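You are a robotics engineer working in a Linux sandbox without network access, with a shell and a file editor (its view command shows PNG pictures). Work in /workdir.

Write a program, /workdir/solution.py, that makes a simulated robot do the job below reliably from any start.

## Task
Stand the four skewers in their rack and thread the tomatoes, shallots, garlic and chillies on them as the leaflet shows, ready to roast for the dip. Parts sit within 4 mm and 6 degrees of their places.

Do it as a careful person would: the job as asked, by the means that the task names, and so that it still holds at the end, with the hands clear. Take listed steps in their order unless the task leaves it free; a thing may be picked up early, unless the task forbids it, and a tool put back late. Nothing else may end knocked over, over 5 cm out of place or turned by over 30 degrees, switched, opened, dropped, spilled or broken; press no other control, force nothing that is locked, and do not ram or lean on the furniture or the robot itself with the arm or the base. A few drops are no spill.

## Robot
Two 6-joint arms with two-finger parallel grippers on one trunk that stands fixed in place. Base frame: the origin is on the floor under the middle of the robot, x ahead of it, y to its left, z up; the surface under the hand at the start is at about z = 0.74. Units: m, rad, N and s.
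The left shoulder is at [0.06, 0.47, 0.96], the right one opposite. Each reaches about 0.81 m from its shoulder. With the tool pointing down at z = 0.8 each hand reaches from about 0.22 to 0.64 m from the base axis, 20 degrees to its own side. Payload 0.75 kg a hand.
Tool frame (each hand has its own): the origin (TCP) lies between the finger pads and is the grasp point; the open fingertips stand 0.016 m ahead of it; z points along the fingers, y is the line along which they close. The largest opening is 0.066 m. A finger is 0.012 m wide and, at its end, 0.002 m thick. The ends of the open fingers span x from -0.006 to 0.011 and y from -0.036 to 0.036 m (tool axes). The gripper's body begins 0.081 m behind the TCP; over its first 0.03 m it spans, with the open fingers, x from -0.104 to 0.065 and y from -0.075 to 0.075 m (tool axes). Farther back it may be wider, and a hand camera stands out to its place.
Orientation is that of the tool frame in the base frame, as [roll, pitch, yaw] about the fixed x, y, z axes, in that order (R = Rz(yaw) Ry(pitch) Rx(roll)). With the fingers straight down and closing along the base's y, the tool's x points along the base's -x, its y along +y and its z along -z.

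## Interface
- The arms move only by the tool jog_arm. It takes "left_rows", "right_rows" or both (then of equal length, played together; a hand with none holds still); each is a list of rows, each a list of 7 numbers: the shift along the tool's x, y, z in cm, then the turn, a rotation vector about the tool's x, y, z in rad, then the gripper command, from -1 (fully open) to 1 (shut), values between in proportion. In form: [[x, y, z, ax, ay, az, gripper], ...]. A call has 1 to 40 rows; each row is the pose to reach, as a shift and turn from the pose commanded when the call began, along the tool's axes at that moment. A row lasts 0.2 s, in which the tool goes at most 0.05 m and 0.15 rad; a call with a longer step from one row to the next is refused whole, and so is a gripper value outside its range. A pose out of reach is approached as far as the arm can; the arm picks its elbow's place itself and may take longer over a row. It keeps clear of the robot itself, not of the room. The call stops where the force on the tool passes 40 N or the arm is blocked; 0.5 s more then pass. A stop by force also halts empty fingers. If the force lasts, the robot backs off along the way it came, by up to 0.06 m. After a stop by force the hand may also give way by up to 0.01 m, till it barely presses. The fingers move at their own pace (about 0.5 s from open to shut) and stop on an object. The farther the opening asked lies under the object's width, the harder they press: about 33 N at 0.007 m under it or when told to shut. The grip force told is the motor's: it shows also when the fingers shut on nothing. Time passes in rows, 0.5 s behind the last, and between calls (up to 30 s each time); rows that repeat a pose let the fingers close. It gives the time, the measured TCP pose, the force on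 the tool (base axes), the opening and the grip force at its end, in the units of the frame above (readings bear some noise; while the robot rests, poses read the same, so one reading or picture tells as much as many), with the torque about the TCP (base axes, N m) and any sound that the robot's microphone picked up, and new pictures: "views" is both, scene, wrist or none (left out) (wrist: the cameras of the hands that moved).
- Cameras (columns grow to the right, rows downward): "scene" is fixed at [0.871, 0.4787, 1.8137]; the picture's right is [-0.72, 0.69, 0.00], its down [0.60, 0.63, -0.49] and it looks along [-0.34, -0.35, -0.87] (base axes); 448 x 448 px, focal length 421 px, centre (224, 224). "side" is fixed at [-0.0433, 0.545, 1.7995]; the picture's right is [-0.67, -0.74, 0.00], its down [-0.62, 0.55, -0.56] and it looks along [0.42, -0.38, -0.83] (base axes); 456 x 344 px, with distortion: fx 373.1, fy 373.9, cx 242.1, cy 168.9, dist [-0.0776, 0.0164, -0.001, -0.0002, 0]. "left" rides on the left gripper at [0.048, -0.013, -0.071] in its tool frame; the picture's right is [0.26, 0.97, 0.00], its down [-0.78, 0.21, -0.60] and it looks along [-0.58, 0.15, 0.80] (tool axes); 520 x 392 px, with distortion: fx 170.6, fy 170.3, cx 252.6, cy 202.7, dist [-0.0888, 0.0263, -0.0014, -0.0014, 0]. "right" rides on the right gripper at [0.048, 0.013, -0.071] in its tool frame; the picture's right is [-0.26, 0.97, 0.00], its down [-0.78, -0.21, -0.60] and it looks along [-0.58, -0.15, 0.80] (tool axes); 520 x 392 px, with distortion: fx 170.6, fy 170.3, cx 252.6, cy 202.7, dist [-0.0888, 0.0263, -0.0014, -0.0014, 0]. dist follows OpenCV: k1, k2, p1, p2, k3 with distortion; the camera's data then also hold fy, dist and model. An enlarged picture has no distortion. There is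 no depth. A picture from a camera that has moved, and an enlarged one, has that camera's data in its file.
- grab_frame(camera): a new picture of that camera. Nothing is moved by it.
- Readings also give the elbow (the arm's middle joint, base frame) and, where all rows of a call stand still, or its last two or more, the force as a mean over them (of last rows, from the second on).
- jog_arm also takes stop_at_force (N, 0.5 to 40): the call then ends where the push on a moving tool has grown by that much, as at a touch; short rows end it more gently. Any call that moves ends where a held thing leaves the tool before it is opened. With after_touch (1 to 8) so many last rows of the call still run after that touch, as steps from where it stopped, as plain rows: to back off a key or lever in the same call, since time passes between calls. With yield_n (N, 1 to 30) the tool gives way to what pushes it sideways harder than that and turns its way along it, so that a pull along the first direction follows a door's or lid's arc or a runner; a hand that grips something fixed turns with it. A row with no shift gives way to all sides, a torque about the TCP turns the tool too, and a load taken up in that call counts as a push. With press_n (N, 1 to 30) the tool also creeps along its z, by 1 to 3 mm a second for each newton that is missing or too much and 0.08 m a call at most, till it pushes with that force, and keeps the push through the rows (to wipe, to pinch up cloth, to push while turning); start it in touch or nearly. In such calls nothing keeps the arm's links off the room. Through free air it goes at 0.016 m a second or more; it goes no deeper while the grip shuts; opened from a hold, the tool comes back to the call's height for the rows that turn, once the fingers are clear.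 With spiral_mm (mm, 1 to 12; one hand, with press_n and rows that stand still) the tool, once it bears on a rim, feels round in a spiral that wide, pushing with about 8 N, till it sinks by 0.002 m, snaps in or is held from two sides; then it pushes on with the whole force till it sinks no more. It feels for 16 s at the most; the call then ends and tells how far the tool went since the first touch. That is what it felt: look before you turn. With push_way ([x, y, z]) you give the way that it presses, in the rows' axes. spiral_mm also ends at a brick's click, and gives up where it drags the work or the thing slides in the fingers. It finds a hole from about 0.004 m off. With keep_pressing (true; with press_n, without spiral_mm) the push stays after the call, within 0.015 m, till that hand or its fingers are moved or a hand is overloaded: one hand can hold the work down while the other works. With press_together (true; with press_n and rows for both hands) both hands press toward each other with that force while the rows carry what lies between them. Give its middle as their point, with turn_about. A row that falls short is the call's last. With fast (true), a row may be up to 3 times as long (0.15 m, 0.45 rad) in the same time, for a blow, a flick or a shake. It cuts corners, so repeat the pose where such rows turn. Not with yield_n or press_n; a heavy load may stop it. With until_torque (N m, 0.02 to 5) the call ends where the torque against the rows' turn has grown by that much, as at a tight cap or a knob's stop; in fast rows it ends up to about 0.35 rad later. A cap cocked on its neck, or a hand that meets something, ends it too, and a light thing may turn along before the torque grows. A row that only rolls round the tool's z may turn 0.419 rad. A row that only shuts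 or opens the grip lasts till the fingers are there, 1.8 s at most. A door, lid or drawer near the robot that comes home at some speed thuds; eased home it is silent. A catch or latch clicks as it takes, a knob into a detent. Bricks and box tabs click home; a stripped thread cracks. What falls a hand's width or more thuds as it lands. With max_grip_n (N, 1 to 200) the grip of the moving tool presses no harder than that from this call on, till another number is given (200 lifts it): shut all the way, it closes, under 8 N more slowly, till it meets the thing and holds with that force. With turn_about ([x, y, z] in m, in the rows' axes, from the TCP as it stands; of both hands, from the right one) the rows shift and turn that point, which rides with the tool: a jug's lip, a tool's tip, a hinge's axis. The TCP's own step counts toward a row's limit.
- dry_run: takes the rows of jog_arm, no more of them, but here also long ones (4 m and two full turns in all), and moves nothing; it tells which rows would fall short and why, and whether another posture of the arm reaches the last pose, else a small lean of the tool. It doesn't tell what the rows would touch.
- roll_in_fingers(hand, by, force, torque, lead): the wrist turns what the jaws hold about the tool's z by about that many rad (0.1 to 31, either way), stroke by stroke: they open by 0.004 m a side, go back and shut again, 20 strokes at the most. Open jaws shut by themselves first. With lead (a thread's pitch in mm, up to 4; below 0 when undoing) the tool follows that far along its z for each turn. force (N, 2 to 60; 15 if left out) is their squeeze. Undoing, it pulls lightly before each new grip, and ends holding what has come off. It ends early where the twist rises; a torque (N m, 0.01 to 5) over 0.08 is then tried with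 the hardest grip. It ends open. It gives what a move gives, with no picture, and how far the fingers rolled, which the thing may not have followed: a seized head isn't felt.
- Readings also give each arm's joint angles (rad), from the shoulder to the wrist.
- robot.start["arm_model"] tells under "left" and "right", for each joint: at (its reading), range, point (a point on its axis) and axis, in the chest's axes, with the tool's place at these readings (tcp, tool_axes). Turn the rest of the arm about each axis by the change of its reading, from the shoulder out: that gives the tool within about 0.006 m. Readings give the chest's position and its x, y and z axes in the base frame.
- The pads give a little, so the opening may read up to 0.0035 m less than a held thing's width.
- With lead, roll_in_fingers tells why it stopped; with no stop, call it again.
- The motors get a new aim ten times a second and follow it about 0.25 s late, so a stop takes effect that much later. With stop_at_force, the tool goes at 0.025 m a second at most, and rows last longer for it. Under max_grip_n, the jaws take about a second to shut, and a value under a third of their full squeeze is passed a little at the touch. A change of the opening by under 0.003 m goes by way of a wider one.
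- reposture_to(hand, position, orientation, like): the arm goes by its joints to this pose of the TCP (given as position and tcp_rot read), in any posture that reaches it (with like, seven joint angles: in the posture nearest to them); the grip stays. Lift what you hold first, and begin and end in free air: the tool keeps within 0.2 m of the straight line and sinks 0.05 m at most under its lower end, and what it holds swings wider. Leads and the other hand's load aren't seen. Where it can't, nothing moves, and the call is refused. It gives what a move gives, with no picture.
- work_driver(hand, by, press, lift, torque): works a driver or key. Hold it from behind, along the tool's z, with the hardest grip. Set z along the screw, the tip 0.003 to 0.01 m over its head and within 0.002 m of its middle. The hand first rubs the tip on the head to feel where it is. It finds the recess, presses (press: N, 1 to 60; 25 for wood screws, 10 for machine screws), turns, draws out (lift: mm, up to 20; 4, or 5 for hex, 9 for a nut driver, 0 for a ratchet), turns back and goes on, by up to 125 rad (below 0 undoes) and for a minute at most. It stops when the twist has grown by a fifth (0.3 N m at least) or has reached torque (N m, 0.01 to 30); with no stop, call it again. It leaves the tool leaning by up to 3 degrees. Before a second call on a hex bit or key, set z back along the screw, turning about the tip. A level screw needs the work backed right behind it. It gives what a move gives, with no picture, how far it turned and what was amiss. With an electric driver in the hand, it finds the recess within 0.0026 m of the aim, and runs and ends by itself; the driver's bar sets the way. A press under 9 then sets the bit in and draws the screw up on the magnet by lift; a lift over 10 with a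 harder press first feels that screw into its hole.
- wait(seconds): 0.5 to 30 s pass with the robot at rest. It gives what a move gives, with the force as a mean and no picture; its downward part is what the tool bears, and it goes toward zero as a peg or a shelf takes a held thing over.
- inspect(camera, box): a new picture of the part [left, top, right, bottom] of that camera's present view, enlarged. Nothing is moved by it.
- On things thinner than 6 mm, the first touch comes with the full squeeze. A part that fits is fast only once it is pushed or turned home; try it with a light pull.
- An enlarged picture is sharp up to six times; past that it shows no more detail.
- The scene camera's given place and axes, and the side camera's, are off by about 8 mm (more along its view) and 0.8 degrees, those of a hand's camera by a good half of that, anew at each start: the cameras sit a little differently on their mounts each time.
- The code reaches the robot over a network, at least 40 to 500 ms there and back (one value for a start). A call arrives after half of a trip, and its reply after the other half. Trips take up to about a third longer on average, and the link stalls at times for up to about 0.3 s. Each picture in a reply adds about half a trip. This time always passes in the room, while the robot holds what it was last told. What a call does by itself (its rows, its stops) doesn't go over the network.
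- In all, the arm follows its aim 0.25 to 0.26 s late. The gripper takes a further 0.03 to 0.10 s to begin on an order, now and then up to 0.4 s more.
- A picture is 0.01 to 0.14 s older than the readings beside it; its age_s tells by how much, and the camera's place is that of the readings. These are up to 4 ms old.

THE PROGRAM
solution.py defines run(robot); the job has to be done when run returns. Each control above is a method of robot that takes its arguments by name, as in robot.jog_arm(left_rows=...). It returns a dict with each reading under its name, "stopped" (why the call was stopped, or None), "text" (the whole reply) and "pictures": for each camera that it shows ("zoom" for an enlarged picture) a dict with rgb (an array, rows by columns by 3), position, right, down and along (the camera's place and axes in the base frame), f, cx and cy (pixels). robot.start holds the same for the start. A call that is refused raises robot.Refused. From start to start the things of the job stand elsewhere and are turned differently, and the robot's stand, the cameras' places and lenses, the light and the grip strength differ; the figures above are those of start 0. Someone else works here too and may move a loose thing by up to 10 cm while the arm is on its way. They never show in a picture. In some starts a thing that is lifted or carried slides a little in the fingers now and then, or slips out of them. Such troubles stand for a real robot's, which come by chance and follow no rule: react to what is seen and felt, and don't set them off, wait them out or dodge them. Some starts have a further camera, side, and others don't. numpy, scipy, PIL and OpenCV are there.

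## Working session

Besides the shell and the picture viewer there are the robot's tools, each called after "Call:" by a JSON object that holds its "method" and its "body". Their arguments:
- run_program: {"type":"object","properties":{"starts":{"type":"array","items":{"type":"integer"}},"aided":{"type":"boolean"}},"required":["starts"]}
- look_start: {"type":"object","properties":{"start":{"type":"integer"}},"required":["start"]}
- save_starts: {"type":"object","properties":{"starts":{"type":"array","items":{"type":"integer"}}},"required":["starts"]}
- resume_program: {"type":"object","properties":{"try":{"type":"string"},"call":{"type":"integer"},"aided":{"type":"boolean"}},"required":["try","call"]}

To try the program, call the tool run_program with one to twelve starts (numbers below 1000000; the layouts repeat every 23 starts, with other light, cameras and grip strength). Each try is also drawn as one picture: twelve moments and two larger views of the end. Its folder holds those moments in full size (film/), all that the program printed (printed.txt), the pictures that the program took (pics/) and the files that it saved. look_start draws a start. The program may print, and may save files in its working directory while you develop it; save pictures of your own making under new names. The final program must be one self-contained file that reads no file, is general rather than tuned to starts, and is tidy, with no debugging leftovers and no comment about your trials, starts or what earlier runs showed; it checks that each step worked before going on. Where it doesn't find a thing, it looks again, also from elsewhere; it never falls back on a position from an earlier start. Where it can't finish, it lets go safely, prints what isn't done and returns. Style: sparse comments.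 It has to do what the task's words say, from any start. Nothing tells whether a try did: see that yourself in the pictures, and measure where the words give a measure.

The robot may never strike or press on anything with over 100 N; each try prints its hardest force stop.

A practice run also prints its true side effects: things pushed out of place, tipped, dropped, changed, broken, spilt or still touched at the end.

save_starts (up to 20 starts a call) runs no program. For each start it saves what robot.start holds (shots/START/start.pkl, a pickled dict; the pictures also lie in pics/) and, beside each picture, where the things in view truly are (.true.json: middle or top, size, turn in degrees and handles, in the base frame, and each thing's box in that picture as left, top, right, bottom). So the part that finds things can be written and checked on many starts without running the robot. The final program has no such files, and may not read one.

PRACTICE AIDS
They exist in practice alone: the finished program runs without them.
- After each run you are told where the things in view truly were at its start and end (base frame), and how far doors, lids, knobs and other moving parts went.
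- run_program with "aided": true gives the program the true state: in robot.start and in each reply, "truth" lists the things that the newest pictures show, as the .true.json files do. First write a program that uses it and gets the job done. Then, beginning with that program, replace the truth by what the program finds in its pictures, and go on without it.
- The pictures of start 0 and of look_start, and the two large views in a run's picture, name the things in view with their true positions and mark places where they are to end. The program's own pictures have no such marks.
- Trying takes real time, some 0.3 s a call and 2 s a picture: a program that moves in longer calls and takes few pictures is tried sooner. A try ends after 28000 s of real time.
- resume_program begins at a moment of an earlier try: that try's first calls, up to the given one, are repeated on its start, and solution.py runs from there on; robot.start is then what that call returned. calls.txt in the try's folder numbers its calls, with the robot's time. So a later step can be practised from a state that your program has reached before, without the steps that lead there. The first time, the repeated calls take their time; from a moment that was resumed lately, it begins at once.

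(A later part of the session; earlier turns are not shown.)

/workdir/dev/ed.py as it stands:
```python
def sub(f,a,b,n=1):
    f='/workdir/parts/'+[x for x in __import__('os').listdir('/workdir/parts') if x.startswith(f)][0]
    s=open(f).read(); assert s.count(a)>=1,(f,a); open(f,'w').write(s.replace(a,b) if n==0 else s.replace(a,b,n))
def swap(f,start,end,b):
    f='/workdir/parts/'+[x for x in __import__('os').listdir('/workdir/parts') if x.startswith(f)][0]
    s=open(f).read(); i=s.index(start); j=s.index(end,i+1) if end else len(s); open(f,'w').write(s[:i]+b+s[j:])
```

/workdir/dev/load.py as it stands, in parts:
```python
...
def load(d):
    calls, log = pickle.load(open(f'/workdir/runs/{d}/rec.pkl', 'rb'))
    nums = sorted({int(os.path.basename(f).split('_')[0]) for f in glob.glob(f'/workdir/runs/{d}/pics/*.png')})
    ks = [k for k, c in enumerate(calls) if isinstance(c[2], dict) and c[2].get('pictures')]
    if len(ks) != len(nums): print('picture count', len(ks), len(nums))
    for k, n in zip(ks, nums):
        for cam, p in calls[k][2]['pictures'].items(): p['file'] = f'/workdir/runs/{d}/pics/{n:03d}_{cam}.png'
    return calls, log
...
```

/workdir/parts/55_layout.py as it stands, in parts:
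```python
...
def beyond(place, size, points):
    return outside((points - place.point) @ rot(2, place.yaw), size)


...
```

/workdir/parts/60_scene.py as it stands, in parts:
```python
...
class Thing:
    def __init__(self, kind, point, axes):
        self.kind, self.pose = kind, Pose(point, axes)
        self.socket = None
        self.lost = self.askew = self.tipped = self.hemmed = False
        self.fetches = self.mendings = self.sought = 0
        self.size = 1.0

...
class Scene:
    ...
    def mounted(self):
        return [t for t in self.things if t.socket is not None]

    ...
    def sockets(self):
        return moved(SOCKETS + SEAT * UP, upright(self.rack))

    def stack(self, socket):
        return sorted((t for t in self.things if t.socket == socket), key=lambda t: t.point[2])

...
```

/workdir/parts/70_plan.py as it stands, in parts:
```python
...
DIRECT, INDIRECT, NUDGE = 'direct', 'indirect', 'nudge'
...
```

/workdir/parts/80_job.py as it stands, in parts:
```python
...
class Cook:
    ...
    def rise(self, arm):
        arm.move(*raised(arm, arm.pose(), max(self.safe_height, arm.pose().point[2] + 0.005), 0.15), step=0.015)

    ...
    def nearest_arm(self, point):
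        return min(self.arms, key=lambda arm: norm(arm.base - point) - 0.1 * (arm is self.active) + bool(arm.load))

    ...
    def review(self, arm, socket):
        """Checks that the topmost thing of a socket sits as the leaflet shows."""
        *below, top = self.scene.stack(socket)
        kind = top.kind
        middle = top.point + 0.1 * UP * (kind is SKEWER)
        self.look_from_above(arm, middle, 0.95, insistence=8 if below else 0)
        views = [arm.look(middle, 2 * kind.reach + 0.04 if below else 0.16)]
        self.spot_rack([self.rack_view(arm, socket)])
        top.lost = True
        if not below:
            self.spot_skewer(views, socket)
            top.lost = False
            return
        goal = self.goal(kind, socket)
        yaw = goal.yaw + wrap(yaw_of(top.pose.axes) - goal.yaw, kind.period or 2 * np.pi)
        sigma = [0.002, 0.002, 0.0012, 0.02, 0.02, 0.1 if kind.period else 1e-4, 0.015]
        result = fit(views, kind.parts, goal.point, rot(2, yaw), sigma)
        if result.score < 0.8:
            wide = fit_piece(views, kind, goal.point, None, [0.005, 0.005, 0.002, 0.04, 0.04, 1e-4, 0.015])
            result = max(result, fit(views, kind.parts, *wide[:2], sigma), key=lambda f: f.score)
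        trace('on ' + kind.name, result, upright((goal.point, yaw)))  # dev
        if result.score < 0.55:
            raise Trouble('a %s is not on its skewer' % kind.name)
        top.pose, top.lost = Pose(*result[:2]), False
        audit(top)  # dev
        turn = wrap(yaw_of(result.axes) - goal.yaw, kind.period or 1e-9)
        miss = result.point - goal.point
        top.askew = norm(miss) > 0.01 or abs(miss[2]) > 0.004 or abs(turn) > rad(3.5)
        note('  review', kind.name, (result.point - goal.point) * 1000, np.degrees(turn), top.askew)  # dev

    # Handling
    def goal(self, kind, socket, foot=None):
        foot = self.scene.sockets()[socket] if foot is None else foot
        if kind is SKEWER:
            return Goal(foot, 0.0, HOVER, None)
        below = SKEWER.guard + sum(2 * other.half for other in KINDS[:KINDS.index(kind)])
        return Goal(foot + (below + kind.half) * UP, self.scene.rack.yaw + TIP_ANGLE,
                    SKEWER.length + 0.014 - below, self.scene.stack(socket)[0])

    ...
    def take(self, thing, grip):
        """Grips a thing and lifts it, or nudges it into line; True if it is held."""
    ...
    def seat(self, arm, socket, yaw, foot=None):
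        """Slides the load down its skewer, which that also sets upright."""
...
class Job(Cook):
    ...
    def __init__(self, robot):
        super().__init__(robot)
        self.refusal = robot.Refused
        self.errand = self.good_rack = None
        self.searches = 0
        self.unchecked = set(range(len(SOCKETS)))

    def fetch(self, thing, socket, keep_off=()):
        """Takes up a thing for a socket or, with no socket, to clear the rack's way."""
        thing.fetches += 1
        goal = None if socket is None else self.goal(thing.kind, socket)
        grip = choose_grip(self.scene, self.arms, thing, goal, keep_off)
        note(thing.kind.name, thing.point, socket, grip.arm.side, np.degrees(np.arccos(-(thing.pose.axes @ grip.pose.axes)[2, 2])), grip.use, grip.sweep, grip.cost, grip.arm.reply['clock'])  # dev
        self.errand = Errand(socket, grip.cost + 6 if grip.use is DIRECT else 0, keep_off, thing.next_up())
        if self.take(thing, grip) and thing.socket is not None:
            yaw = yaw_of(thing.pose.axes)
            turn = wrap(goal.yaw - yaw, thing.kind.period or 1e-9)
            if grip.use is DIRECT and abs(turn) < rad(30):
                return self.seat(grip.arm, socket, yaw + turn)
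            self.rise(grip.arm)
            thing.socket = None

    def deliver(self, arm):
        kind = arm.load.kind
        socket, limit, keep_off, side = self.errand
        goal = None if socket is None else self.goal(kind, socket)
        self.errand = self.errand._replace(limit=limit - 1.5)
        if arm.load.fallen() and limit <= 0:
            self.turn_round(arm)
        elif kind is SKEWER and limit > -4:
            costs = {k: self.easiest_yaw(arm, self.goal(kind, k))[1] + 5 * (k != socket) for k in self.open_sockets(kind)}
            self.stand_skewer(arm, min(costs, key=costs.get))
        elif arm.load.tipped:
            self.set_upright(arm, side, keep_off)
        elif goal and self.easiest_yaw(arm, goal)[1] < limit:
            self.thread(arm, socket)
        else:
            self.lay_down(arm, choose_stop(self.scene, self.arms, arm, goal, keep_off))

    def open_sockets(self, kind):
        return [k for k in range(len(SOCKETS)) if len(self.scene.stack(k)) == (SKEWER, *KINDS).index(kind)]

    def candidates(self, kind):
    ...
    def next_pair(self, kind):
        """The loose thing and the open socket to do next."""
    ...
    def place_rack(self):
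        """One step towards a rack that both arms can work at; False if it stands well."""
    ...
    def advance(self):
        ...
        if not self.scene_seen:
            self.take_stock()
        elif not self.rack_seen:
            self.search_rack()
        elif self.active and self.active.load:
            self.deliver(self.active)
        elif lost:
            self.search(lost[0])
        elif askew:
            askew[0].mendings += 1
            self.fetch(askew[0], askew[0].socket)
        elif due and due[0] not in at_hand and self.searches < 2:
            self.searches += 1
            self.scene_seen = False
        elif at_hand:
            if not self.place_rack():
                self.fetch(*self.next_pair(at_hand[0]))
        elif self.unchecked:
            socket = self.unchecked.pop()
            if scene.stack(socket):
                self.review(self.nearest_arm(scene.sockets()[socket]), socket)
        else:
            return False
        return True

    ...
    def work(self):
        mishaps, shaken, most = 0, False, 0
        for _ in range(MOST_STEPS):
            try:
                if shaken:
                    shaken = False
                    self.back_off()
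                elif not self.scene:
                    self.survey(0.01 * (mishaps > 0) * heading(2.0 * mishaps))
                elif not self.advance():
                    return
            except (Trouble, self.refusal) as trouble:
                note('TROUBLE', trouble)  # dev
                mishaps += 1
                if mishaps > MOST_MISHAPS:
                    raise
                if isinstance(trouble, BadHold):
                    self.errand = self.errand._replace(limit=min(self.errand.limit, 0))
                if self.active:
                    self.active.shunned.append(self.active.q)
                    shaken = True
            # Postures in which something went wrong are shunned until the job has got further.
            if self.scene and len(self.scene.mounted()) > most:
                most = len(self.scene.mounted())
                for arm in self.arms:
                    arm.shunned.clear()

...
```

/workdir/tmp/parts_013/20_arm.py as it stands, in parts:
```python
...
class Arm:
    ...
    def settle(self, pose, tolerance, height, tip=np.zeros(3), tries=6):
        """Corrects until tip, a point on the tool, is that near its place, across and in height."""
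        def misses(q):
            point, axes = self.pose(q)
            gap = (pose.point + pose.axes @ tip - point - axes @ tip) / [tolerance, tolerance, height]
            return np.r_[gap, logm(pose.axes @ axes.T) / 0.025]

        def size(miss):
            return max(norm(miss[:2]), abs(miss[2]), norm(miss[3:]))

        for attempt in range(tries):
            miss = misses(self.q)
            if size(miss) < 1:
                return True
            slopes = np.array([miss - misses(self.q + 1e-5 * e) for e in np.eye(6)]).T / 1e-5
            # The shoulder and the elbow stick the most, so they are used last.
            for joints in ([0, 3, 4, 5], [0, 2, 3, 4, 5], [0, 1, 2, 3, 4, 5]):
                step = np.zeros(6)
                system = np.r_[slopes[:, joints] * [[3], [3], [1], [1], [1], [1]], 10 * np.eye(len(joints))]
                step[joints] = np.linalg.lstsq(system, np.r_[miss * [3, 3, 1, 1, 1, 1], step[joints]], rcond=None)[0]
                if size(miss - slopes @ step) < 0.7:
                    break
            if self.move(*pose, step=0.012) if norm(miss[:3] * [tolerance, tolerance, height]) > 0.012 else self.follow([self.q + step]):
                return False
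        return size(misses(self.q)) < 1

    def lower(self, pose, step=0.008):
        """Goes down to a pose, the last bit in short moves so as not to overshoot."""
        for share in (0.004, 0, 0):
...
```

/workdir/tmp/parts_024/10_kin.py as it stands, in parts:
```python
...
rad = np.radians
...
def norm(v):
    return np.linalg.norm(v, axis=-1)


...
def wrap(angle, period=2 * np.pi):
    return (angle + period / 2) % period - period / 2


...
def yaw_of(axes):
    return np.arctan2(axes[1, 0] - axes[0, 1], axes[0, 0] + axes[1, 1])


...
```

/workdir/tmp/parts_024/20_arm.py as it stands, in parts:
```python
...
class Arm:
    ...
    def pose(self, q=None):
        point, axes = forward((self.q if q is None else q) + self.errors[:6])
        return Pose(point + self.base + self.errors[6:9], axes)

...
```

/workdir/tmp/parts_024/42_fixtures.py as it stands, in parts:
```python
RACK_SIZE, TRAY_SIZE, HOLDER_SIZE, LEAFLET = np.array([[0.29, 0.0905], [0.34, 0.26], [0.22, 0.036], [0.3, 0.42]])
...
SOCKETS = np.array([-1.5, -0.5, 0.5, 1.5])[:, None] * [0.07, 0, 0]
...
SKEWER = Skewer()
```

```bash
cd /workdir && cat > tmp/t40.py <<'E'
import sys; sys.path.insert(0,'/workdir/dev')
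from load import *
calls,log=pickle.load(open(f'/workdir/runs/{sys.argv[1]}/rec.pkl','rb'))
last={}
for k,(n,kw,r) in enumerate(calls):
    if isinstance(r,dict) and r.get('truth'):
        for t in r['truth']:
            p=t['centre']
            if 0.835<p[2]<0.875 and ('shallot' in t['name'] or 'garlic' in t['name']):
                key=(t['name'],round(p[0]*30),round(p[1]*30))
                key=next((q for q in last if q[0]==t['name'] and abs(last[q][1][0]-p[0])+abs(last[q][1][1]-p[1])<0.012),key)
                if key in last and abs((last[key][0]-t['yaw']+180)%360-180)>4: print(k,kw.get('_by')[:3],t['name'],p,last[key][0],'->',t['yaw'])
                last[key]=(t['yaw'],p)
E
python tmp/t40.py 028_start4 | cut -c1-170 | tail -30; sed -n '345,396p' runs/028_start4/log.txt | sed 's/  */ /g' | cut -c1-150
```

```text
880 ['send', 'follow', '_dropping'] shallot [0.449, 0.071, 0.845] 94.0 -> 53.0
880 ['send', 'follow', '_dropping'] garlic clove [0.449, 0.07, 0.867] -88.0 -> -139.0
882 ['send', 'follow', '_dropping'] shallot [0.447, 0.068, 0.845] 53.0 -> 68.0
882 ['send', 'follow', '_dropping'] garlic clove [0.446, 0.066, 0.867] -139.0 -> -123.0
891 ['send', 'follow', '_dropping'] shallot [0.448, 0.07, 0.845] 68.0 -> 24.0
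891 ['send', 'follow', '_dropping'] garlic clove [0.447, 0.068, 0.867] -123.0 -> -175.0
905 ['send', 'follow', '_dropping'] shallot [0.462, 0.065, 0.846] 26.0 -> 18.0
905 ['send', 'follow', '_dropping'] garlic clove [0.463, 0.063, 0.868] -173.0 -> 180.0
928 ['send', 'follow', '_dropping'] shallot [0.393, 0.036, 0.847] -89.0 -> -106.0
928 ['send', 'follow', '_dropping'] garlic clove [0.394, 0.035, 0.869] -90.0 -> -109.0
930 ['send', 'follow', '_dropping'] shallot [0.394, 0.036, 0.846] -106.0 -> -119.0
930 ['send', 'follow', '_dropping'] garlic clove [0.394, 0.035, 0.867] -109.0 -> -122.0
864 garlic [0.435 0.0901 0.757] 0 left 42.1 nudge 0 26.9 1460.2
867 ~spot garlic 0.98/80 (1.0 0.9) x1.004 [0.4 0.2 1.1] [1.1 1.7 -0.8]
869 ~spot garlic 0.99/80 (1.0 1.0) x1.001 [-0.2 0.2 -0.1] [0 0 -0.1]
873 shut -0.989 21.1 34.8 [-1.5 0.4 -1.0]
875 garlic [0.435 0.0905 0.758] 0 left 41.6 indirect 0 11.8 1487.8
877 ~spot garlic 0.96/80 (1.0 0.9) x1.000 [0.6 -3.2 0.5] [0.9 -0.6 -15.9]
877 garlic [0.435 0.0873 0.759] 0 left 27.2 indirect 0 26.6 1496.4
879 ~spot garlic 0.95/80 (1.0 0.8) x0.999 [-0.2 -0.7 0.6] [0 0.1 0]
881 ~spot garlic 0.98/80 (1.0 0.9) x0.998 [0.4 1.3 -0.5] [0 0 -0.3]
885 TROUBLE the fingers did not get down to the garlic
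887 garlic [0.436 0.0878 0.759] 0 left 34.2 indirect -1 21.5 1513.8
890 ~spot garlic 0.95/80 (1.0 0.8) x0.998 [0.5 -2.5 0.8] [0.2 0.1 0]
892 ~spot garlic 0.98/80 (1.0 0.9) x0.997 [0.3 1.2 -0.6] [0 0 -0.5]
896 slipped in [2.4 -4.3 13.0] [-11.2 -0.8 0.0]
902 shut -1.2 0 21.9 [-1.2 -0.5 -2.2]
902 TROUBLE the fingers missed the garlic
904 garlic [0.422 0.0856 0.759] 0 left 40.4 nudge 0 17.3 1548.5
909 ~tipped garlic 0.54/160 (0.6 0.5) x0.997 [0.5 -0.9 -1.4] [10.8 -74.8 -22.1]
909 ~spot garlic 0.54/160 (0.6 0.4) x1.007 [11.5 -23.1 -7.5] [23.5 -3.3 18.8]
909 TROUBLE a garlic is not where it was
913 found garlic [0.429 0.0639 0.751]
913 garlic [0.429 0.0639 0.751] 0 left 35.0 direct 0 30.8 1582.0
917 ~tipped garlic 0.81/129 (0.8 1.0) x1.000 [-1.3 4.5 9.7] [38.1 -83.7 -19.6]
917 ~spot garlic 0.81/129 (0.8 1.0) x1.000 [0.9 -0.2 6.0] [90.8 -45.2 -73.7]
917 garlic [0.43 0.0637 0.757] 0 right 50.0 indirect 0 24.6 1260.4
923 ~tipped garlic 0.94/127 (1.0 0.4) x1.000 [0.3 -3.1 5.1] [-6.1 92.7 27.7]
923 ~spot garlic 0.94/127 (1.0 0.4) x1.000 [-0.4 3.7 -0.4] [-9.0 76.0 -159.7]
923 garlic [0.429 0.0674 0.757] 0 left 42.7 indirect 0 23.0 1599.7
929 ~spot garlic 0.92/60 (0.9 1.0) x1.004 [0.8 -2.4 1.6] [0 0 0]
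933 shut -1.3 17.0 21.9 [-0.5 0.6 -1.8]
934 ~grasp garlic 0.83/35 (0.8 1.0) x0.965 [1.2 -1.0 0.3] [-1.2 0.0 -0.5]
935 righting [15.0 50.0 42.0] [0.329 0.16 0.753] -0.0166 15.9
940 set [0.399 -0.564 0.28]
950 ~spot garlic 0.95/80 (1.0 0.9) x1.006 [8.8 5.3 -4.6] [-2.0 2.5 -5.9]
950 garlic [0.338 0.165 0.748] 0 left 11.8 direct 0 0.581 1679.4
953 ~spot garlic 0.98/80 (1.0 0.9) x1.006 [0.5 -0.1 0.4] [-0.1 0 0]
955 ~spot garlic 0.97/80 (1.0 0.9) x1.006 [-0.3 -0.2 0.2] [0 0 0]
959 shut -0.979 19.2 21.9 [-2.1 1.3 -0.9]
960 ~grasp garlic 0.96/56 (1.0 0.9) x1.010 [-0.1 -0.6 0.1] [0.2 0.4 0]
964 ~rack 0.79/130 (1.0 1.0) x1.000 [8.7 -5.7 -0.7] [0.0 0.1 -2.4]
968 ~skewer 0.93/128 (0.9) x1.000 [-2.4 -0.7 -1.1] [0.3 0.2 0] | vs true [ 4 -3 -1] yaw 0 tilt 0/0
970 ~load garlic 0.96/55 (1.0 0.9) x1.012 [0.4 0 -0.4] [0.4 1.2 -0.3]
974 ~load garlic 0.98/55 (1.0 1.0) x1.010 [0.1 0 -0.2] [-0.1 0.2 0]
974 aimed [0.046 -0.0628 0.0893]
976 ~load garlic 0.98/55 (1.0 0.9) x1.010 [0.1 0 -0.1] [0.1 0.1 -0.1]
976 entered [-0.5 -0.2 2.7] 0.179
980 ~pierced skewer 0.97/64 (1.0) x1.000 [0.6 -0.5 0.1] [-1.1 0.3 0.0]
980 down 0 [0.5 -0.5 1.9] [-0.273 -0.115 0.0306]
985 ~rack 0.88/107 (1.0 1.0) x1.000 [0.2 0.2 -0.1] [0 0.1 0]
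985 ~on garlic 1.00/80 (1.0 1.0) x1.012 [-2.6 -0.8 0.5] [-0.1 0.4 -0.4]
985 review garlic [-2.6 -0.8 0.5] -0.363 False
985 drag cost -3.7
```

View /workdir/runs/028_start4/film/11_2023s.png

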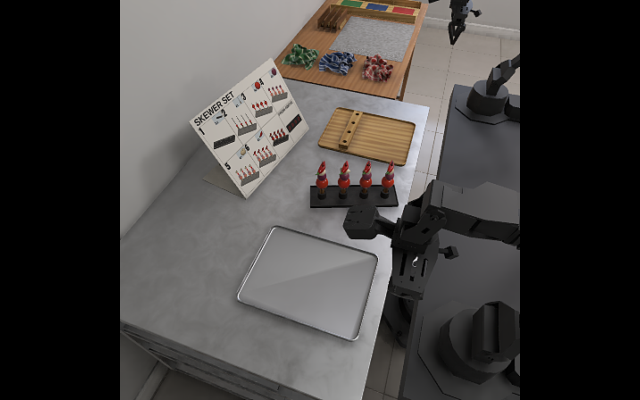

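```bash
cd /workdir && cat runs/022_*/log.txt runs/024_*/log.txt | grep " review " | awk '{v=$(NF-1); if (v<0) v=-v; n++; if (v>3.5) a++; if (v>6) b++} END {print n, a, b}'; cat runs/022_*/log.txt runs/024_*/log.txt | grep " review " | grep True | sed 's/  */ /g' | cut -c1-70
cat > tmp/edit20.py <<'E'
import sys; sys.path.insert(0,'/workdir/dev')
from ed import *
sub('60', "self.lost = self.askew = self.tipped = self.hemmed = False", "self.lost = self.askew = self.twisted = self.tipped = self.hemmed = False")
sub('80', """        top.askew = norm(miss) > 0.01 or abs(miss[2]) > 0.004 or abs(turn) > rad(3.5)
""", """        top.askew = norm(miss) > 0.01 or abs(miss[2]) > 0.004 or abs(turn) > rad(3.5)
        top.twisted = abs(turn) > rad(7) and below[-1].kind.period
""")
sub('80', """        self.unchecked = set(range(len(SOCKETS)))
""", """        self.unchecked, self.finished = set(), False
""")
swap('80', """        if self.take(thing, grip) and thing.socket is not None:""", "    def deliver", '''        if self.take(thing, grip) and thing.socket is not None:
            if grip.use is DIRECT:
                yaw = yaw_of(thing.pose.axes)
                turn = wrap(goal.yaw - yaw, thing.kind.period or 1e-9)
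                if abs(turn) < rad(30):
                    return self.seat(grip.arm, socket, yaw + turn)
            self.rise(grip.arm)
            thing.socket = None

    def doubt_stacks(self):
        self.unchecked = {t.socket for t in self.scene.mounted()}

    def carry_on(self, kind):
        """Takes up the next thing. One that lies at the rack is moved off first, which may brush the skewers."""
        thing, socket = self.next_pair(kind)
        if kind is not SKEWER and beyond(self.scene.rack, RACK_SIZE, thing.point) < 0.012:
            self.doubt_stacks()
            socket = None
        self.fetch(thing, socket)

    def mend(self, piece):
        """Seats a piece again, or takes it off if those under it may have been knocked round with it."""
        piece.mendings += 1
        if piece.twisted:
            self.unchecked.add(piece.socket)
        self.fetch(piece, None if piece.twisted else piece.socket)

''')
swap('80', """        elif askew:
            askew[0].mendings += 1""", """        else:
            return False
        return True

    def back_off""", '''        elif askew:
            self.mend(askew[0])
        elif self.unchecked:
            socket = self.unchecked.pop()
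            if scene.stack(socket):
                self.review(self.active or self.nearest_arm(scene.sockets()[socket]), socket)
        elif due and due[0] not in at_hand and self.searches < 2:
            self.searches += 1
            self.scene_seen = False
        elif at_hand:
            if not self.place_rack():
                self.carry_on(at_hand[0])
        elif not self.finished:
            self.finished = True
            self.doubt_stacks()
''')
sub('80', "self.review(self.active or self.nearest_arm(scene.sockets()[socket]), socket)", "self.review(self.nearest_arm(scene.sockets()[socket]), socket)")
sub('80', """                    self.active.shunned.append(self.active.q)
                    shaken = True
""", """                    self.active.shunned.append(self.active.q)
                    shaken = True
                    if self.scene and beyond(self.scene.rack, RACK_SIZE, self.active.pose().point) < 0.08:
                        self.doubt_stacks()
""")
E
python tmp/edit20.py && dev/build.sh && cat parts/10_kin.py parts/20_arm.py
```

```text
518 7 1
319 review tomato [4.4 2.0 0.3] 1.65e-08 True
337 review tomato [-3.3 -1.0 0.2] -2.44e-08 True
357 review tomato [-4.0 -1.1 0.2] -1.64e-08 True
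376 review tomato [-3.4 -1.7 -0.1] -7.38e-09 True
549 review shallot [2.1 -2.0 0.4] -5.2 True
351 review shallot [0.8 5.3 0.3] -0.698 True
368 review shallot [0.1 3.4 0.3] 0.0295 True
498 review shallot [0.3 -1.4 0.3] -5.3 True
330 review tomato [3.2 1.2 0.2] -1.48e-08 True
567 review garlic [-4.2 -4.3 0.4] -0.885 True
616 review garlic [-2.5 -2.3 0.5] -0.464 True
352 review tomato [-2.2 -3.2 0.5] 8.74e-09 True
306 review tomato [3.3 2.1 0.3] 1.61e-08 True
490 review shallot [4.0 1.7 0.4] -0.164 True
540 review garlic [3.1 1.4 0.6] -0.46 True
277 review tomato [2.8 2.0 0.6] 1.1e-08 True
410 review shallot [-1.1 -0.9 0.4] 6.9 True
462 review shallot [-4.1 -3.8 0.5] 2.0 True
482 review shallot [-3.5 -2.0 0.5] 1.8 True
501 review shallot [-3.5 -1.7 0.5] 0.453 True
520 review shallot [-3.6 -1.7 0.5] 0.782 True
896 review chilli [-3.4 -2.6 1.1] -1.3 True
426 review shallot [0.7 5.8 0.4] -0.5 True
773 review chilli [0.7 3.4 0.3] 0.376 True
879 review chilli [1.1 4.1 0.8] -0.349 True
379 review shallot [0.7 3.6 0.4] -3.1 True
543 review garlic [1.0 3.4 0.4] -1.7 True
372 review shallot [1.3 1.2 0.5] 5.7 True
428 review shallot [3.1 4.6 0.5] 1.1 True
447 review shallot [2.6 3.9 0.5] 0.449 True
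500 review shallot [2.2 2.7 0.4] 0.445 True
722 review chilli [2.5 4.0 0.5] -0.219 True
872 review chilli [1.8 2.8 0.5] -0.0117 True
892 review chilli [2.4 2.5 0.6] 0.0464 True
913 review chilli [2.3 2.5 0.6] 0.49 True
916 review chilli [2.7 3.4 0.7] 0.0629 True
515 review shallot [0.0 1.5 0.4] -5.8 True
349 review shallot [-1.2 4.7 0.2] -4.5 True
788 review chilli [7.8 0.6 3.6] 0.543 True
766 review chilli [6.5 3.2 3.0] -0.111 True
660 review garlic [1.3 -0.3 0.3] 3.7 True
2461 solution.py
from collections import namedtuple
from copy import copy
from functools import cached_property

import cv2
import numpy as np
from scipy.optimize import least_squares, linear_sum_assignment
from scipy.spatial import ConvexHull
from scipy.spatial.transform import Rotation

rad = np.radians
UP = np.array([0.0, 0.0, 1.0])
Pose = namedtuple('Pose', 'point axes')


class Trouble(Exception):
    """A step did not work out."""


class BadHold(Trouble):
    """The load has to be gripped afresh."""


def norm(v):
    return np.linalg.norm(v, axis=-1)


def unit(v):
    return v / norm(v)[..., None]


def wrap(angle, period=2 * np.pi):
    return (angle + period / 2) % period - period / 2


def heading(angle):
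    return np.stack([np.cos(angle), np.sin(angle), np.zeros_like(angle)], -1)


def rot(axis, angle):
    angle = np.asarray(angle, float)
    i, j = (axis + 1) % 3, (axis + 2) % 3
    m = np.zeros(angle.shape + (3, 3))
    m[..., axis, axis] = 1
    m[..., i, i] = m[..., j, j] = np.cos(angle)
    m[..., j, i] = np.sin(angle)
    m[..., i, j] = -np.sin(angle)
    return m


def expm(vector):
    return Rotation.from_rotvec(vector).as_matrix()


def logm(matrix):
    return Rotation.from_matrix(matrix).as_rotvec()


def yaw_of(axes):
    return np.arctan2(axes[1, 0] - axes[0, 1], axes[0, 0] + axes[1, 1])


def tool_axes(azimuth, tilt, lean=0.0):
    """Fingers down, tipped towards the azimuth by tilt and across it by lean."""
    return rot(2, azimuth) @ rot(0, lean) @ rot(1, np.pi - np.asarray(tilt))


def carry(frame, pose):
    """A pose given in a frame, in that frame's parent."""
    return Pose(frame[0] + (frame[1] @ pose[0][..., None])[..., 0], frame[1] @ pose[1])


def invert(pose):
    back = np.swapaxes(pose[1], -1, -2)
    return Pose(-(back @ pose[0][..., None])[..., 0], back)


def lifted(pose, height):
    return Pose(pose[0] + np.asarray(height)[..., None] * UP, pose[1])


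# Arm kinematics, from the shoulder.
UPPER_ARM, FOREARM, HAND, BEND = 0.3059, 0.300, 0.1997, 0.1963
JOINT_MIN = np.array([-3.0, -1.80, 0.24, -2.96, 0.03, -2.96])
JOINT_MAX = np.array([3.0, 1.218, 3.09, 2.96, 2.19, 2.96])
JOINT_SPARE = np.array([0.1, 0.04, 0.45, 0.25, 0.2, 0.25])


def forward(q):
    waist = rot(2, q[..., 0])
    fore = waist @ rot(1, q[..., 1] + q[..., 2])
    axes = fore @ rot(2, q[..., 3]) @ rot(1, q[..., 4]) @ rot(2, q[..., 5])
    upper = waist @ rot(1, q[..., 1] + BEND)
    return upper[..., 2] * UPPER_ARM + fore[..., 2] * FOREARM + axes[..., 2] * HAND, axes


def inverse(point, axes):
    wrist = point - HAND * axes[..., 2]
    waist = np.arctan2(wrist[..., 1], wrist[..., 0])
    cosine = (norm(wrist) ** 2 - UPPER_ARM ** 2 - FOREARM ** 2) / (2 * UPPER_ARM * FOREARM)
    elbow = np.arccos(np.clip(cosine, -1, 1))
    upper = np.arctan2(norm(wrist[..., :2]), wrist[..., 2]) - np.arctan2(
        FOREARM * np.sin(elbow), UPPER_ARM + FOREARM * np.cos(elbow))
    m = np.swapaxes(rot(2, waist) @ rot(1, upper + elbow), -1, -2) @ axes
    return np.stack([waist, upper - BEND, elbow + BEND, np.arctan2(m[..., 1, 2], m[..., 0, 2]),
                     np.arccos(np.clip(m[..., 2, 2], -1, 1)), np.arctan2(m[..., 2, 1], -m[..., 2, 0])], -1)


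# Joint friction and sag, in rad at a typical load.
FRICTION = np.array([3.0, 17.0, 8.0, 3.0, 3.8, 3.5]) / 1000
SAG = np.array([0.0, -21.5, -7.0, 0.0, 0.0, 0.0]) / 1000
WIDEST = 0.0661
FINGERTIP = np.array([0.009, 0.0, 0.0146])


def joint_loads(q):
    elbow = UPPER_ARM * np.sin(q[..., 1] + BEND)
    fore = FOREARM * np.sin(q[..., 1] + q[..., 2])
    tip = norm(forward(q)[0][..., :2])
    loads = np.ones(q.shape)
    loads[..., 1] = (2.5 * elbow + 1.5 * fore + tip) / 1.225
    loads[..., 2] = (1.5 * fore + tip - elbow) / 0.75
    return loads


class Arm:
    """One arm. Poses are true ones: its errors are learnt by calibrate()."""

    def __init__(self, robot, side):
        self.robot, self.side = robot, side
        start = robot.start
        self.base = np.array(start['arm_model'][side]['point'][1]) + start['chest position']
        self.errors = np.zeros(15)
        self.white = np.zeros(2)
        self.lag_error = np.zeros((2, 6))
        self.opening = WIDEST
        self.load = self.hold = None
        self.shunned = []
        self.read(start)
        self.sent = self.q.copy()
        picture = start['pictures'][side]
        point, axes = forward(self.q)
        self.mount = axes.T @ (picture['position'] - point - self.base), axes.T @ picture_axes(picture)

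    def read(self, reply):
        self.reply = reply
        axes = Rotation.from_euler('xyz', reply[self.side + '_tcp_rot']).as_matrix()
        self.q = inverse(np.array(reply[self.side + '_position']) - self.base, axes)
        self.width = reply[self.side + '_grip_width']
        self.holds(self.load, self.hold)

    def holds(self, thing, hold):
        self.load, self.hold = thing, hold
        if thing:
            thing.pose = carry(self.pose(), hold)

    def lose(self):
        self.load.lost = True
        self.holds(None, None)

    def pose(self, q=None):
        point, axes = forward((self.q if q is None else q) + self.errors[:6])
        return Pose(point + self.base + self.errors[6:9], axes)

    def joints(self, point, axes):
        return inverse(point - self.base - self.errors[6:9], axes) - self.errors[:6]

    def eye(self):
        """The camera's place and axes in the tool frame."""
        return self.mount[0] + self.errors[9:12], expm(self.errors[12:]) @ self.mount[1]

    def spare(self, point, axes):
        """How far the pose lies inside the joint ranges; 1 is comfortable, 0 the limit."""
        q = self.joints(point, axes)
        return (np.minimum(q - JOINT_MIN, JOINT_MAX - q) / JOINT_SPARE).min(-1)

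    def slack(self):
        """The aim that puts no push on the joints, so that they don't creep."""
        return self.q + SAG * joint_loads(self.q)

    def resync(self):
        """Makes the robot's command a known one again."""
        point, axes = forward(self.slack())
        self.sent = inverse(point, axes)
        try:
            self.read(self.robot.reposture_to(
                hand=self.side, position=(point + self.base).tolist(),
                orientation=Rotation.from_matrix(axes).as_euler('xyz').tolist(),
                like=list(self.reply[self.side + '_joint angles'])))
        except self.robot.Refused:
            self.sent = self.q.copy()

    def send(self, aims, **options):
        """Plays joint aims as rows."""
        path = [self.sent]
        for aim in np.clip(aims, JOINT_MIN, JOINT_MAX):
            (a, b), (first, second) = forward(np.array([path[-1], aim]))
            count = int(max(norm(b - a) / 0.042, norm(logm(first.T @ second)) / 0.135, norm(aim - path[-1]) / 0.3)) + 1
            path.extend(np.linspace(path[-1], aim, count + 1)[1:])
        grip = float(np.clip(1 - 2 * self.opening / WIDEST, -1, 1))
        for k in range(0, len(path) - 1, 40):
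            part = np.array(path[k:k + 41])
            points, axes = forward(part)
            rows = np.c_[100 * (points[1:] - points[0]) @ axes[0], logm(axes[0].T @ axes[1:]),
                         np.full(len(part) - 1, grip)]
            self.read(self.robot.jog_arm(**{self.side + '_rows': rows.tolist()}, **options))
            self.sent = part[-1]
            stopped = self.reply['stopped'] or ('a row fell short' if 'out of reach' in self.reply['text'] else None)
            slipped = self.load and ('left the tool' in (stopped or '') or self.width < self.load.kind.thinnest)
            if slipped:
                self.lose()
            if stopped:
                self.resync()
            if stopped or slipped:
                raise Trouble(stopped or 'the %s hand lost its load' % self.side)

    def follow(self, path):
        """Moves along joint readings, leading each joint by its friction."""
        path = np.vstack([self.q, path])
        if path[-1, 2] < min(JOINT_MIN[2] + 0.03, path[0, 2]):
            raise Trouble('a place is out of reach of the %s hand' % self.side)
        path[1:] = np.clip(path[1:], JOINT_MIN, JOINT_MAX)
        way = np.zeros(path.shape)
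        for k in range(1, len(path)):
            ahead = path[min(k + 1, len(path) - 1)] - path[k - 1]
            way[k] = np.clip(way[k - 1] + ahead / 0.0015, -1, 1)
        loads = joint_loads(path)
        lead = loads * SAG + np.abs(loads) * FRICTION * way
        learnt = np.maximum(way, 0) * self.lag_error[1] + np.maximum(-way, 0) * self.lag_error[0]
        aims = path + lead + learnt
        self.send(aims[[*range(1, len(path)), -1]])
        if norm(self.pose().point - self.pose(path[-1]).point) > 0.03:
            self.resync()
            raise Trouble('the %s hand did not get where it was sent' % self.side)
        moved = (np.abs(way[-1]) == 1) & (way[-1] * (self.q - path[0]) > 0.001)
        for joint in np.flatnonzero(moved):
            seen = np.clip(self.sent[joint] - self.q[joint] - lead[-1, joint], -0.012, 0.012)
            row = self.lag_error[int(way[-1, joint] > 0)]
            row[joint] += 0.4 * (seen - row[joint])

    def line(self, point, axes, step=0.03, start=None):
        """Joint path along a straight line."""
        start, start_axes = start or self.pose()
        turn = logm(start_axes.T @ axes)
        count = int(max(norm(point - start) / step, norm(turn) / 0.1)) + 1
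        t = np.linspace(0, 1, count + 1)[:, None]
        return np.unwrap(self.joints(start + t * (point - start), start_axes @ expm(t * turn)), axis=0)

    def move(self, point, axes, step=0.03):
        self.follow(self.line(point, axes, step)[1:])

    def settle(self, pose, tolerance, height, tip=np.zeros(3), tries=6):
        """Corrects until tip, a point on the tool, is that near its place, across and in height."""
        def misses(q):
            point, axes = self.pose(q)
            gap = (pose.point + pose.axes @ tip - point - axes @ tip) / [tolerance, tolerance, height]
            return np.r_[gap, logm(pose.axes @ axes.T) / 0.025]

        def size(miss):
            return max(norm(miss[:2]), abs(miss[2]), norm(miss[3:]))

        for attempt in range(tries):
            miss = misses(self.q)
            if size(miss) < 1:
                return True
            slopes = np.array([miss - misses(self.q + 1e-5 * e) for e in np.eye(6)]).T / 1e-5
            # The shoulder and the elbow stick the most, so they are used last.
            for joints in ([0, 3, 4, 5], [0, 2, 3, 4, 5], [0, 1, 2, 3, 4, 5]):
                step = np.zeros(6)
                system = np.r_[slopes[:, joints] * [[3], [3], [1], [1], [1], [1]], 10 * np.eye(len(joints))]
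                step[joints] = np.linalg.lstsq(system, np.r_[miss * [3, 3, 1, 1, 1, 1], step[joints]], rcond=None)[0]
                if size(miss - slopes @ step) < 0.7:
                    break
            if norm(miss[:3] * [tolerance, tolerance, height]) > 0.012:
                self.move(*pose, step=0.012)
            else:
                self.follow([self.q + step])
        return size(misses(self.q)) < 1

    def lower(self, pose, tolerance=0.0012):
        """Goes down to a pose, the last bit in short moves so as not to overshoot."""
        for share in (0.004, 0, 0):
            if self.pose().point[2] - pose.point[2] > share + tolerance:
                self.move(*lifted(pose, share), step=0.008)
        return self.pose().point[2] - pose.point[2]

    def swing(self, way, distance):
        """Draws the tool along the table by the base joint alone, so that it keeps its height."""
        start = self.pose().point
        tangent = np.cross(UP, start - self.base)
        turn = np.r_[np.sign(way @ tangent) / norm(tangent), np.zeros(5)]
        for _ in range(4):
            left = distance - (self.pose().point - start) @ way
            if left > 0.002:
                self.send(self.sent + np.minimum(np.arange(1, 6) / 4, 1)[:, None] * left * turn)

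    def set_opening(self, opening, **options):
        self.opening = min(opening, WIDEST)
        self.send([self.slack()] * (3 if opening else 6), **options)

    def look(self, point=None, span=0.1):
        """A picture; with a point, enlarged to show that span around it."""
        if point is None:
            return View(self, self.robot.grab_frame(camera=self.side)['pictures'][self.side])
        whole = View(self, self.robot.start['pictures'][self.side])
        ring = whole.project(point + span / 2 * heading(np.arange(8) * np.pi / 4) @ whole.axes.T)
        low, high = ring.min(0), ring.max(0)
        half = whole.size / 2 * np.clip(((high - low) / whole.size).max(), 1 / 6, 1)
        middle = np.clip((low + high) / 2, half, whole.size - half)
        box = np.round(np.r_[middle - half, middle + half]).astype(int).tolist()
        return View(self, self.robot.inspect(camera=self.side, box=box)['pictures']['zoom'])
```

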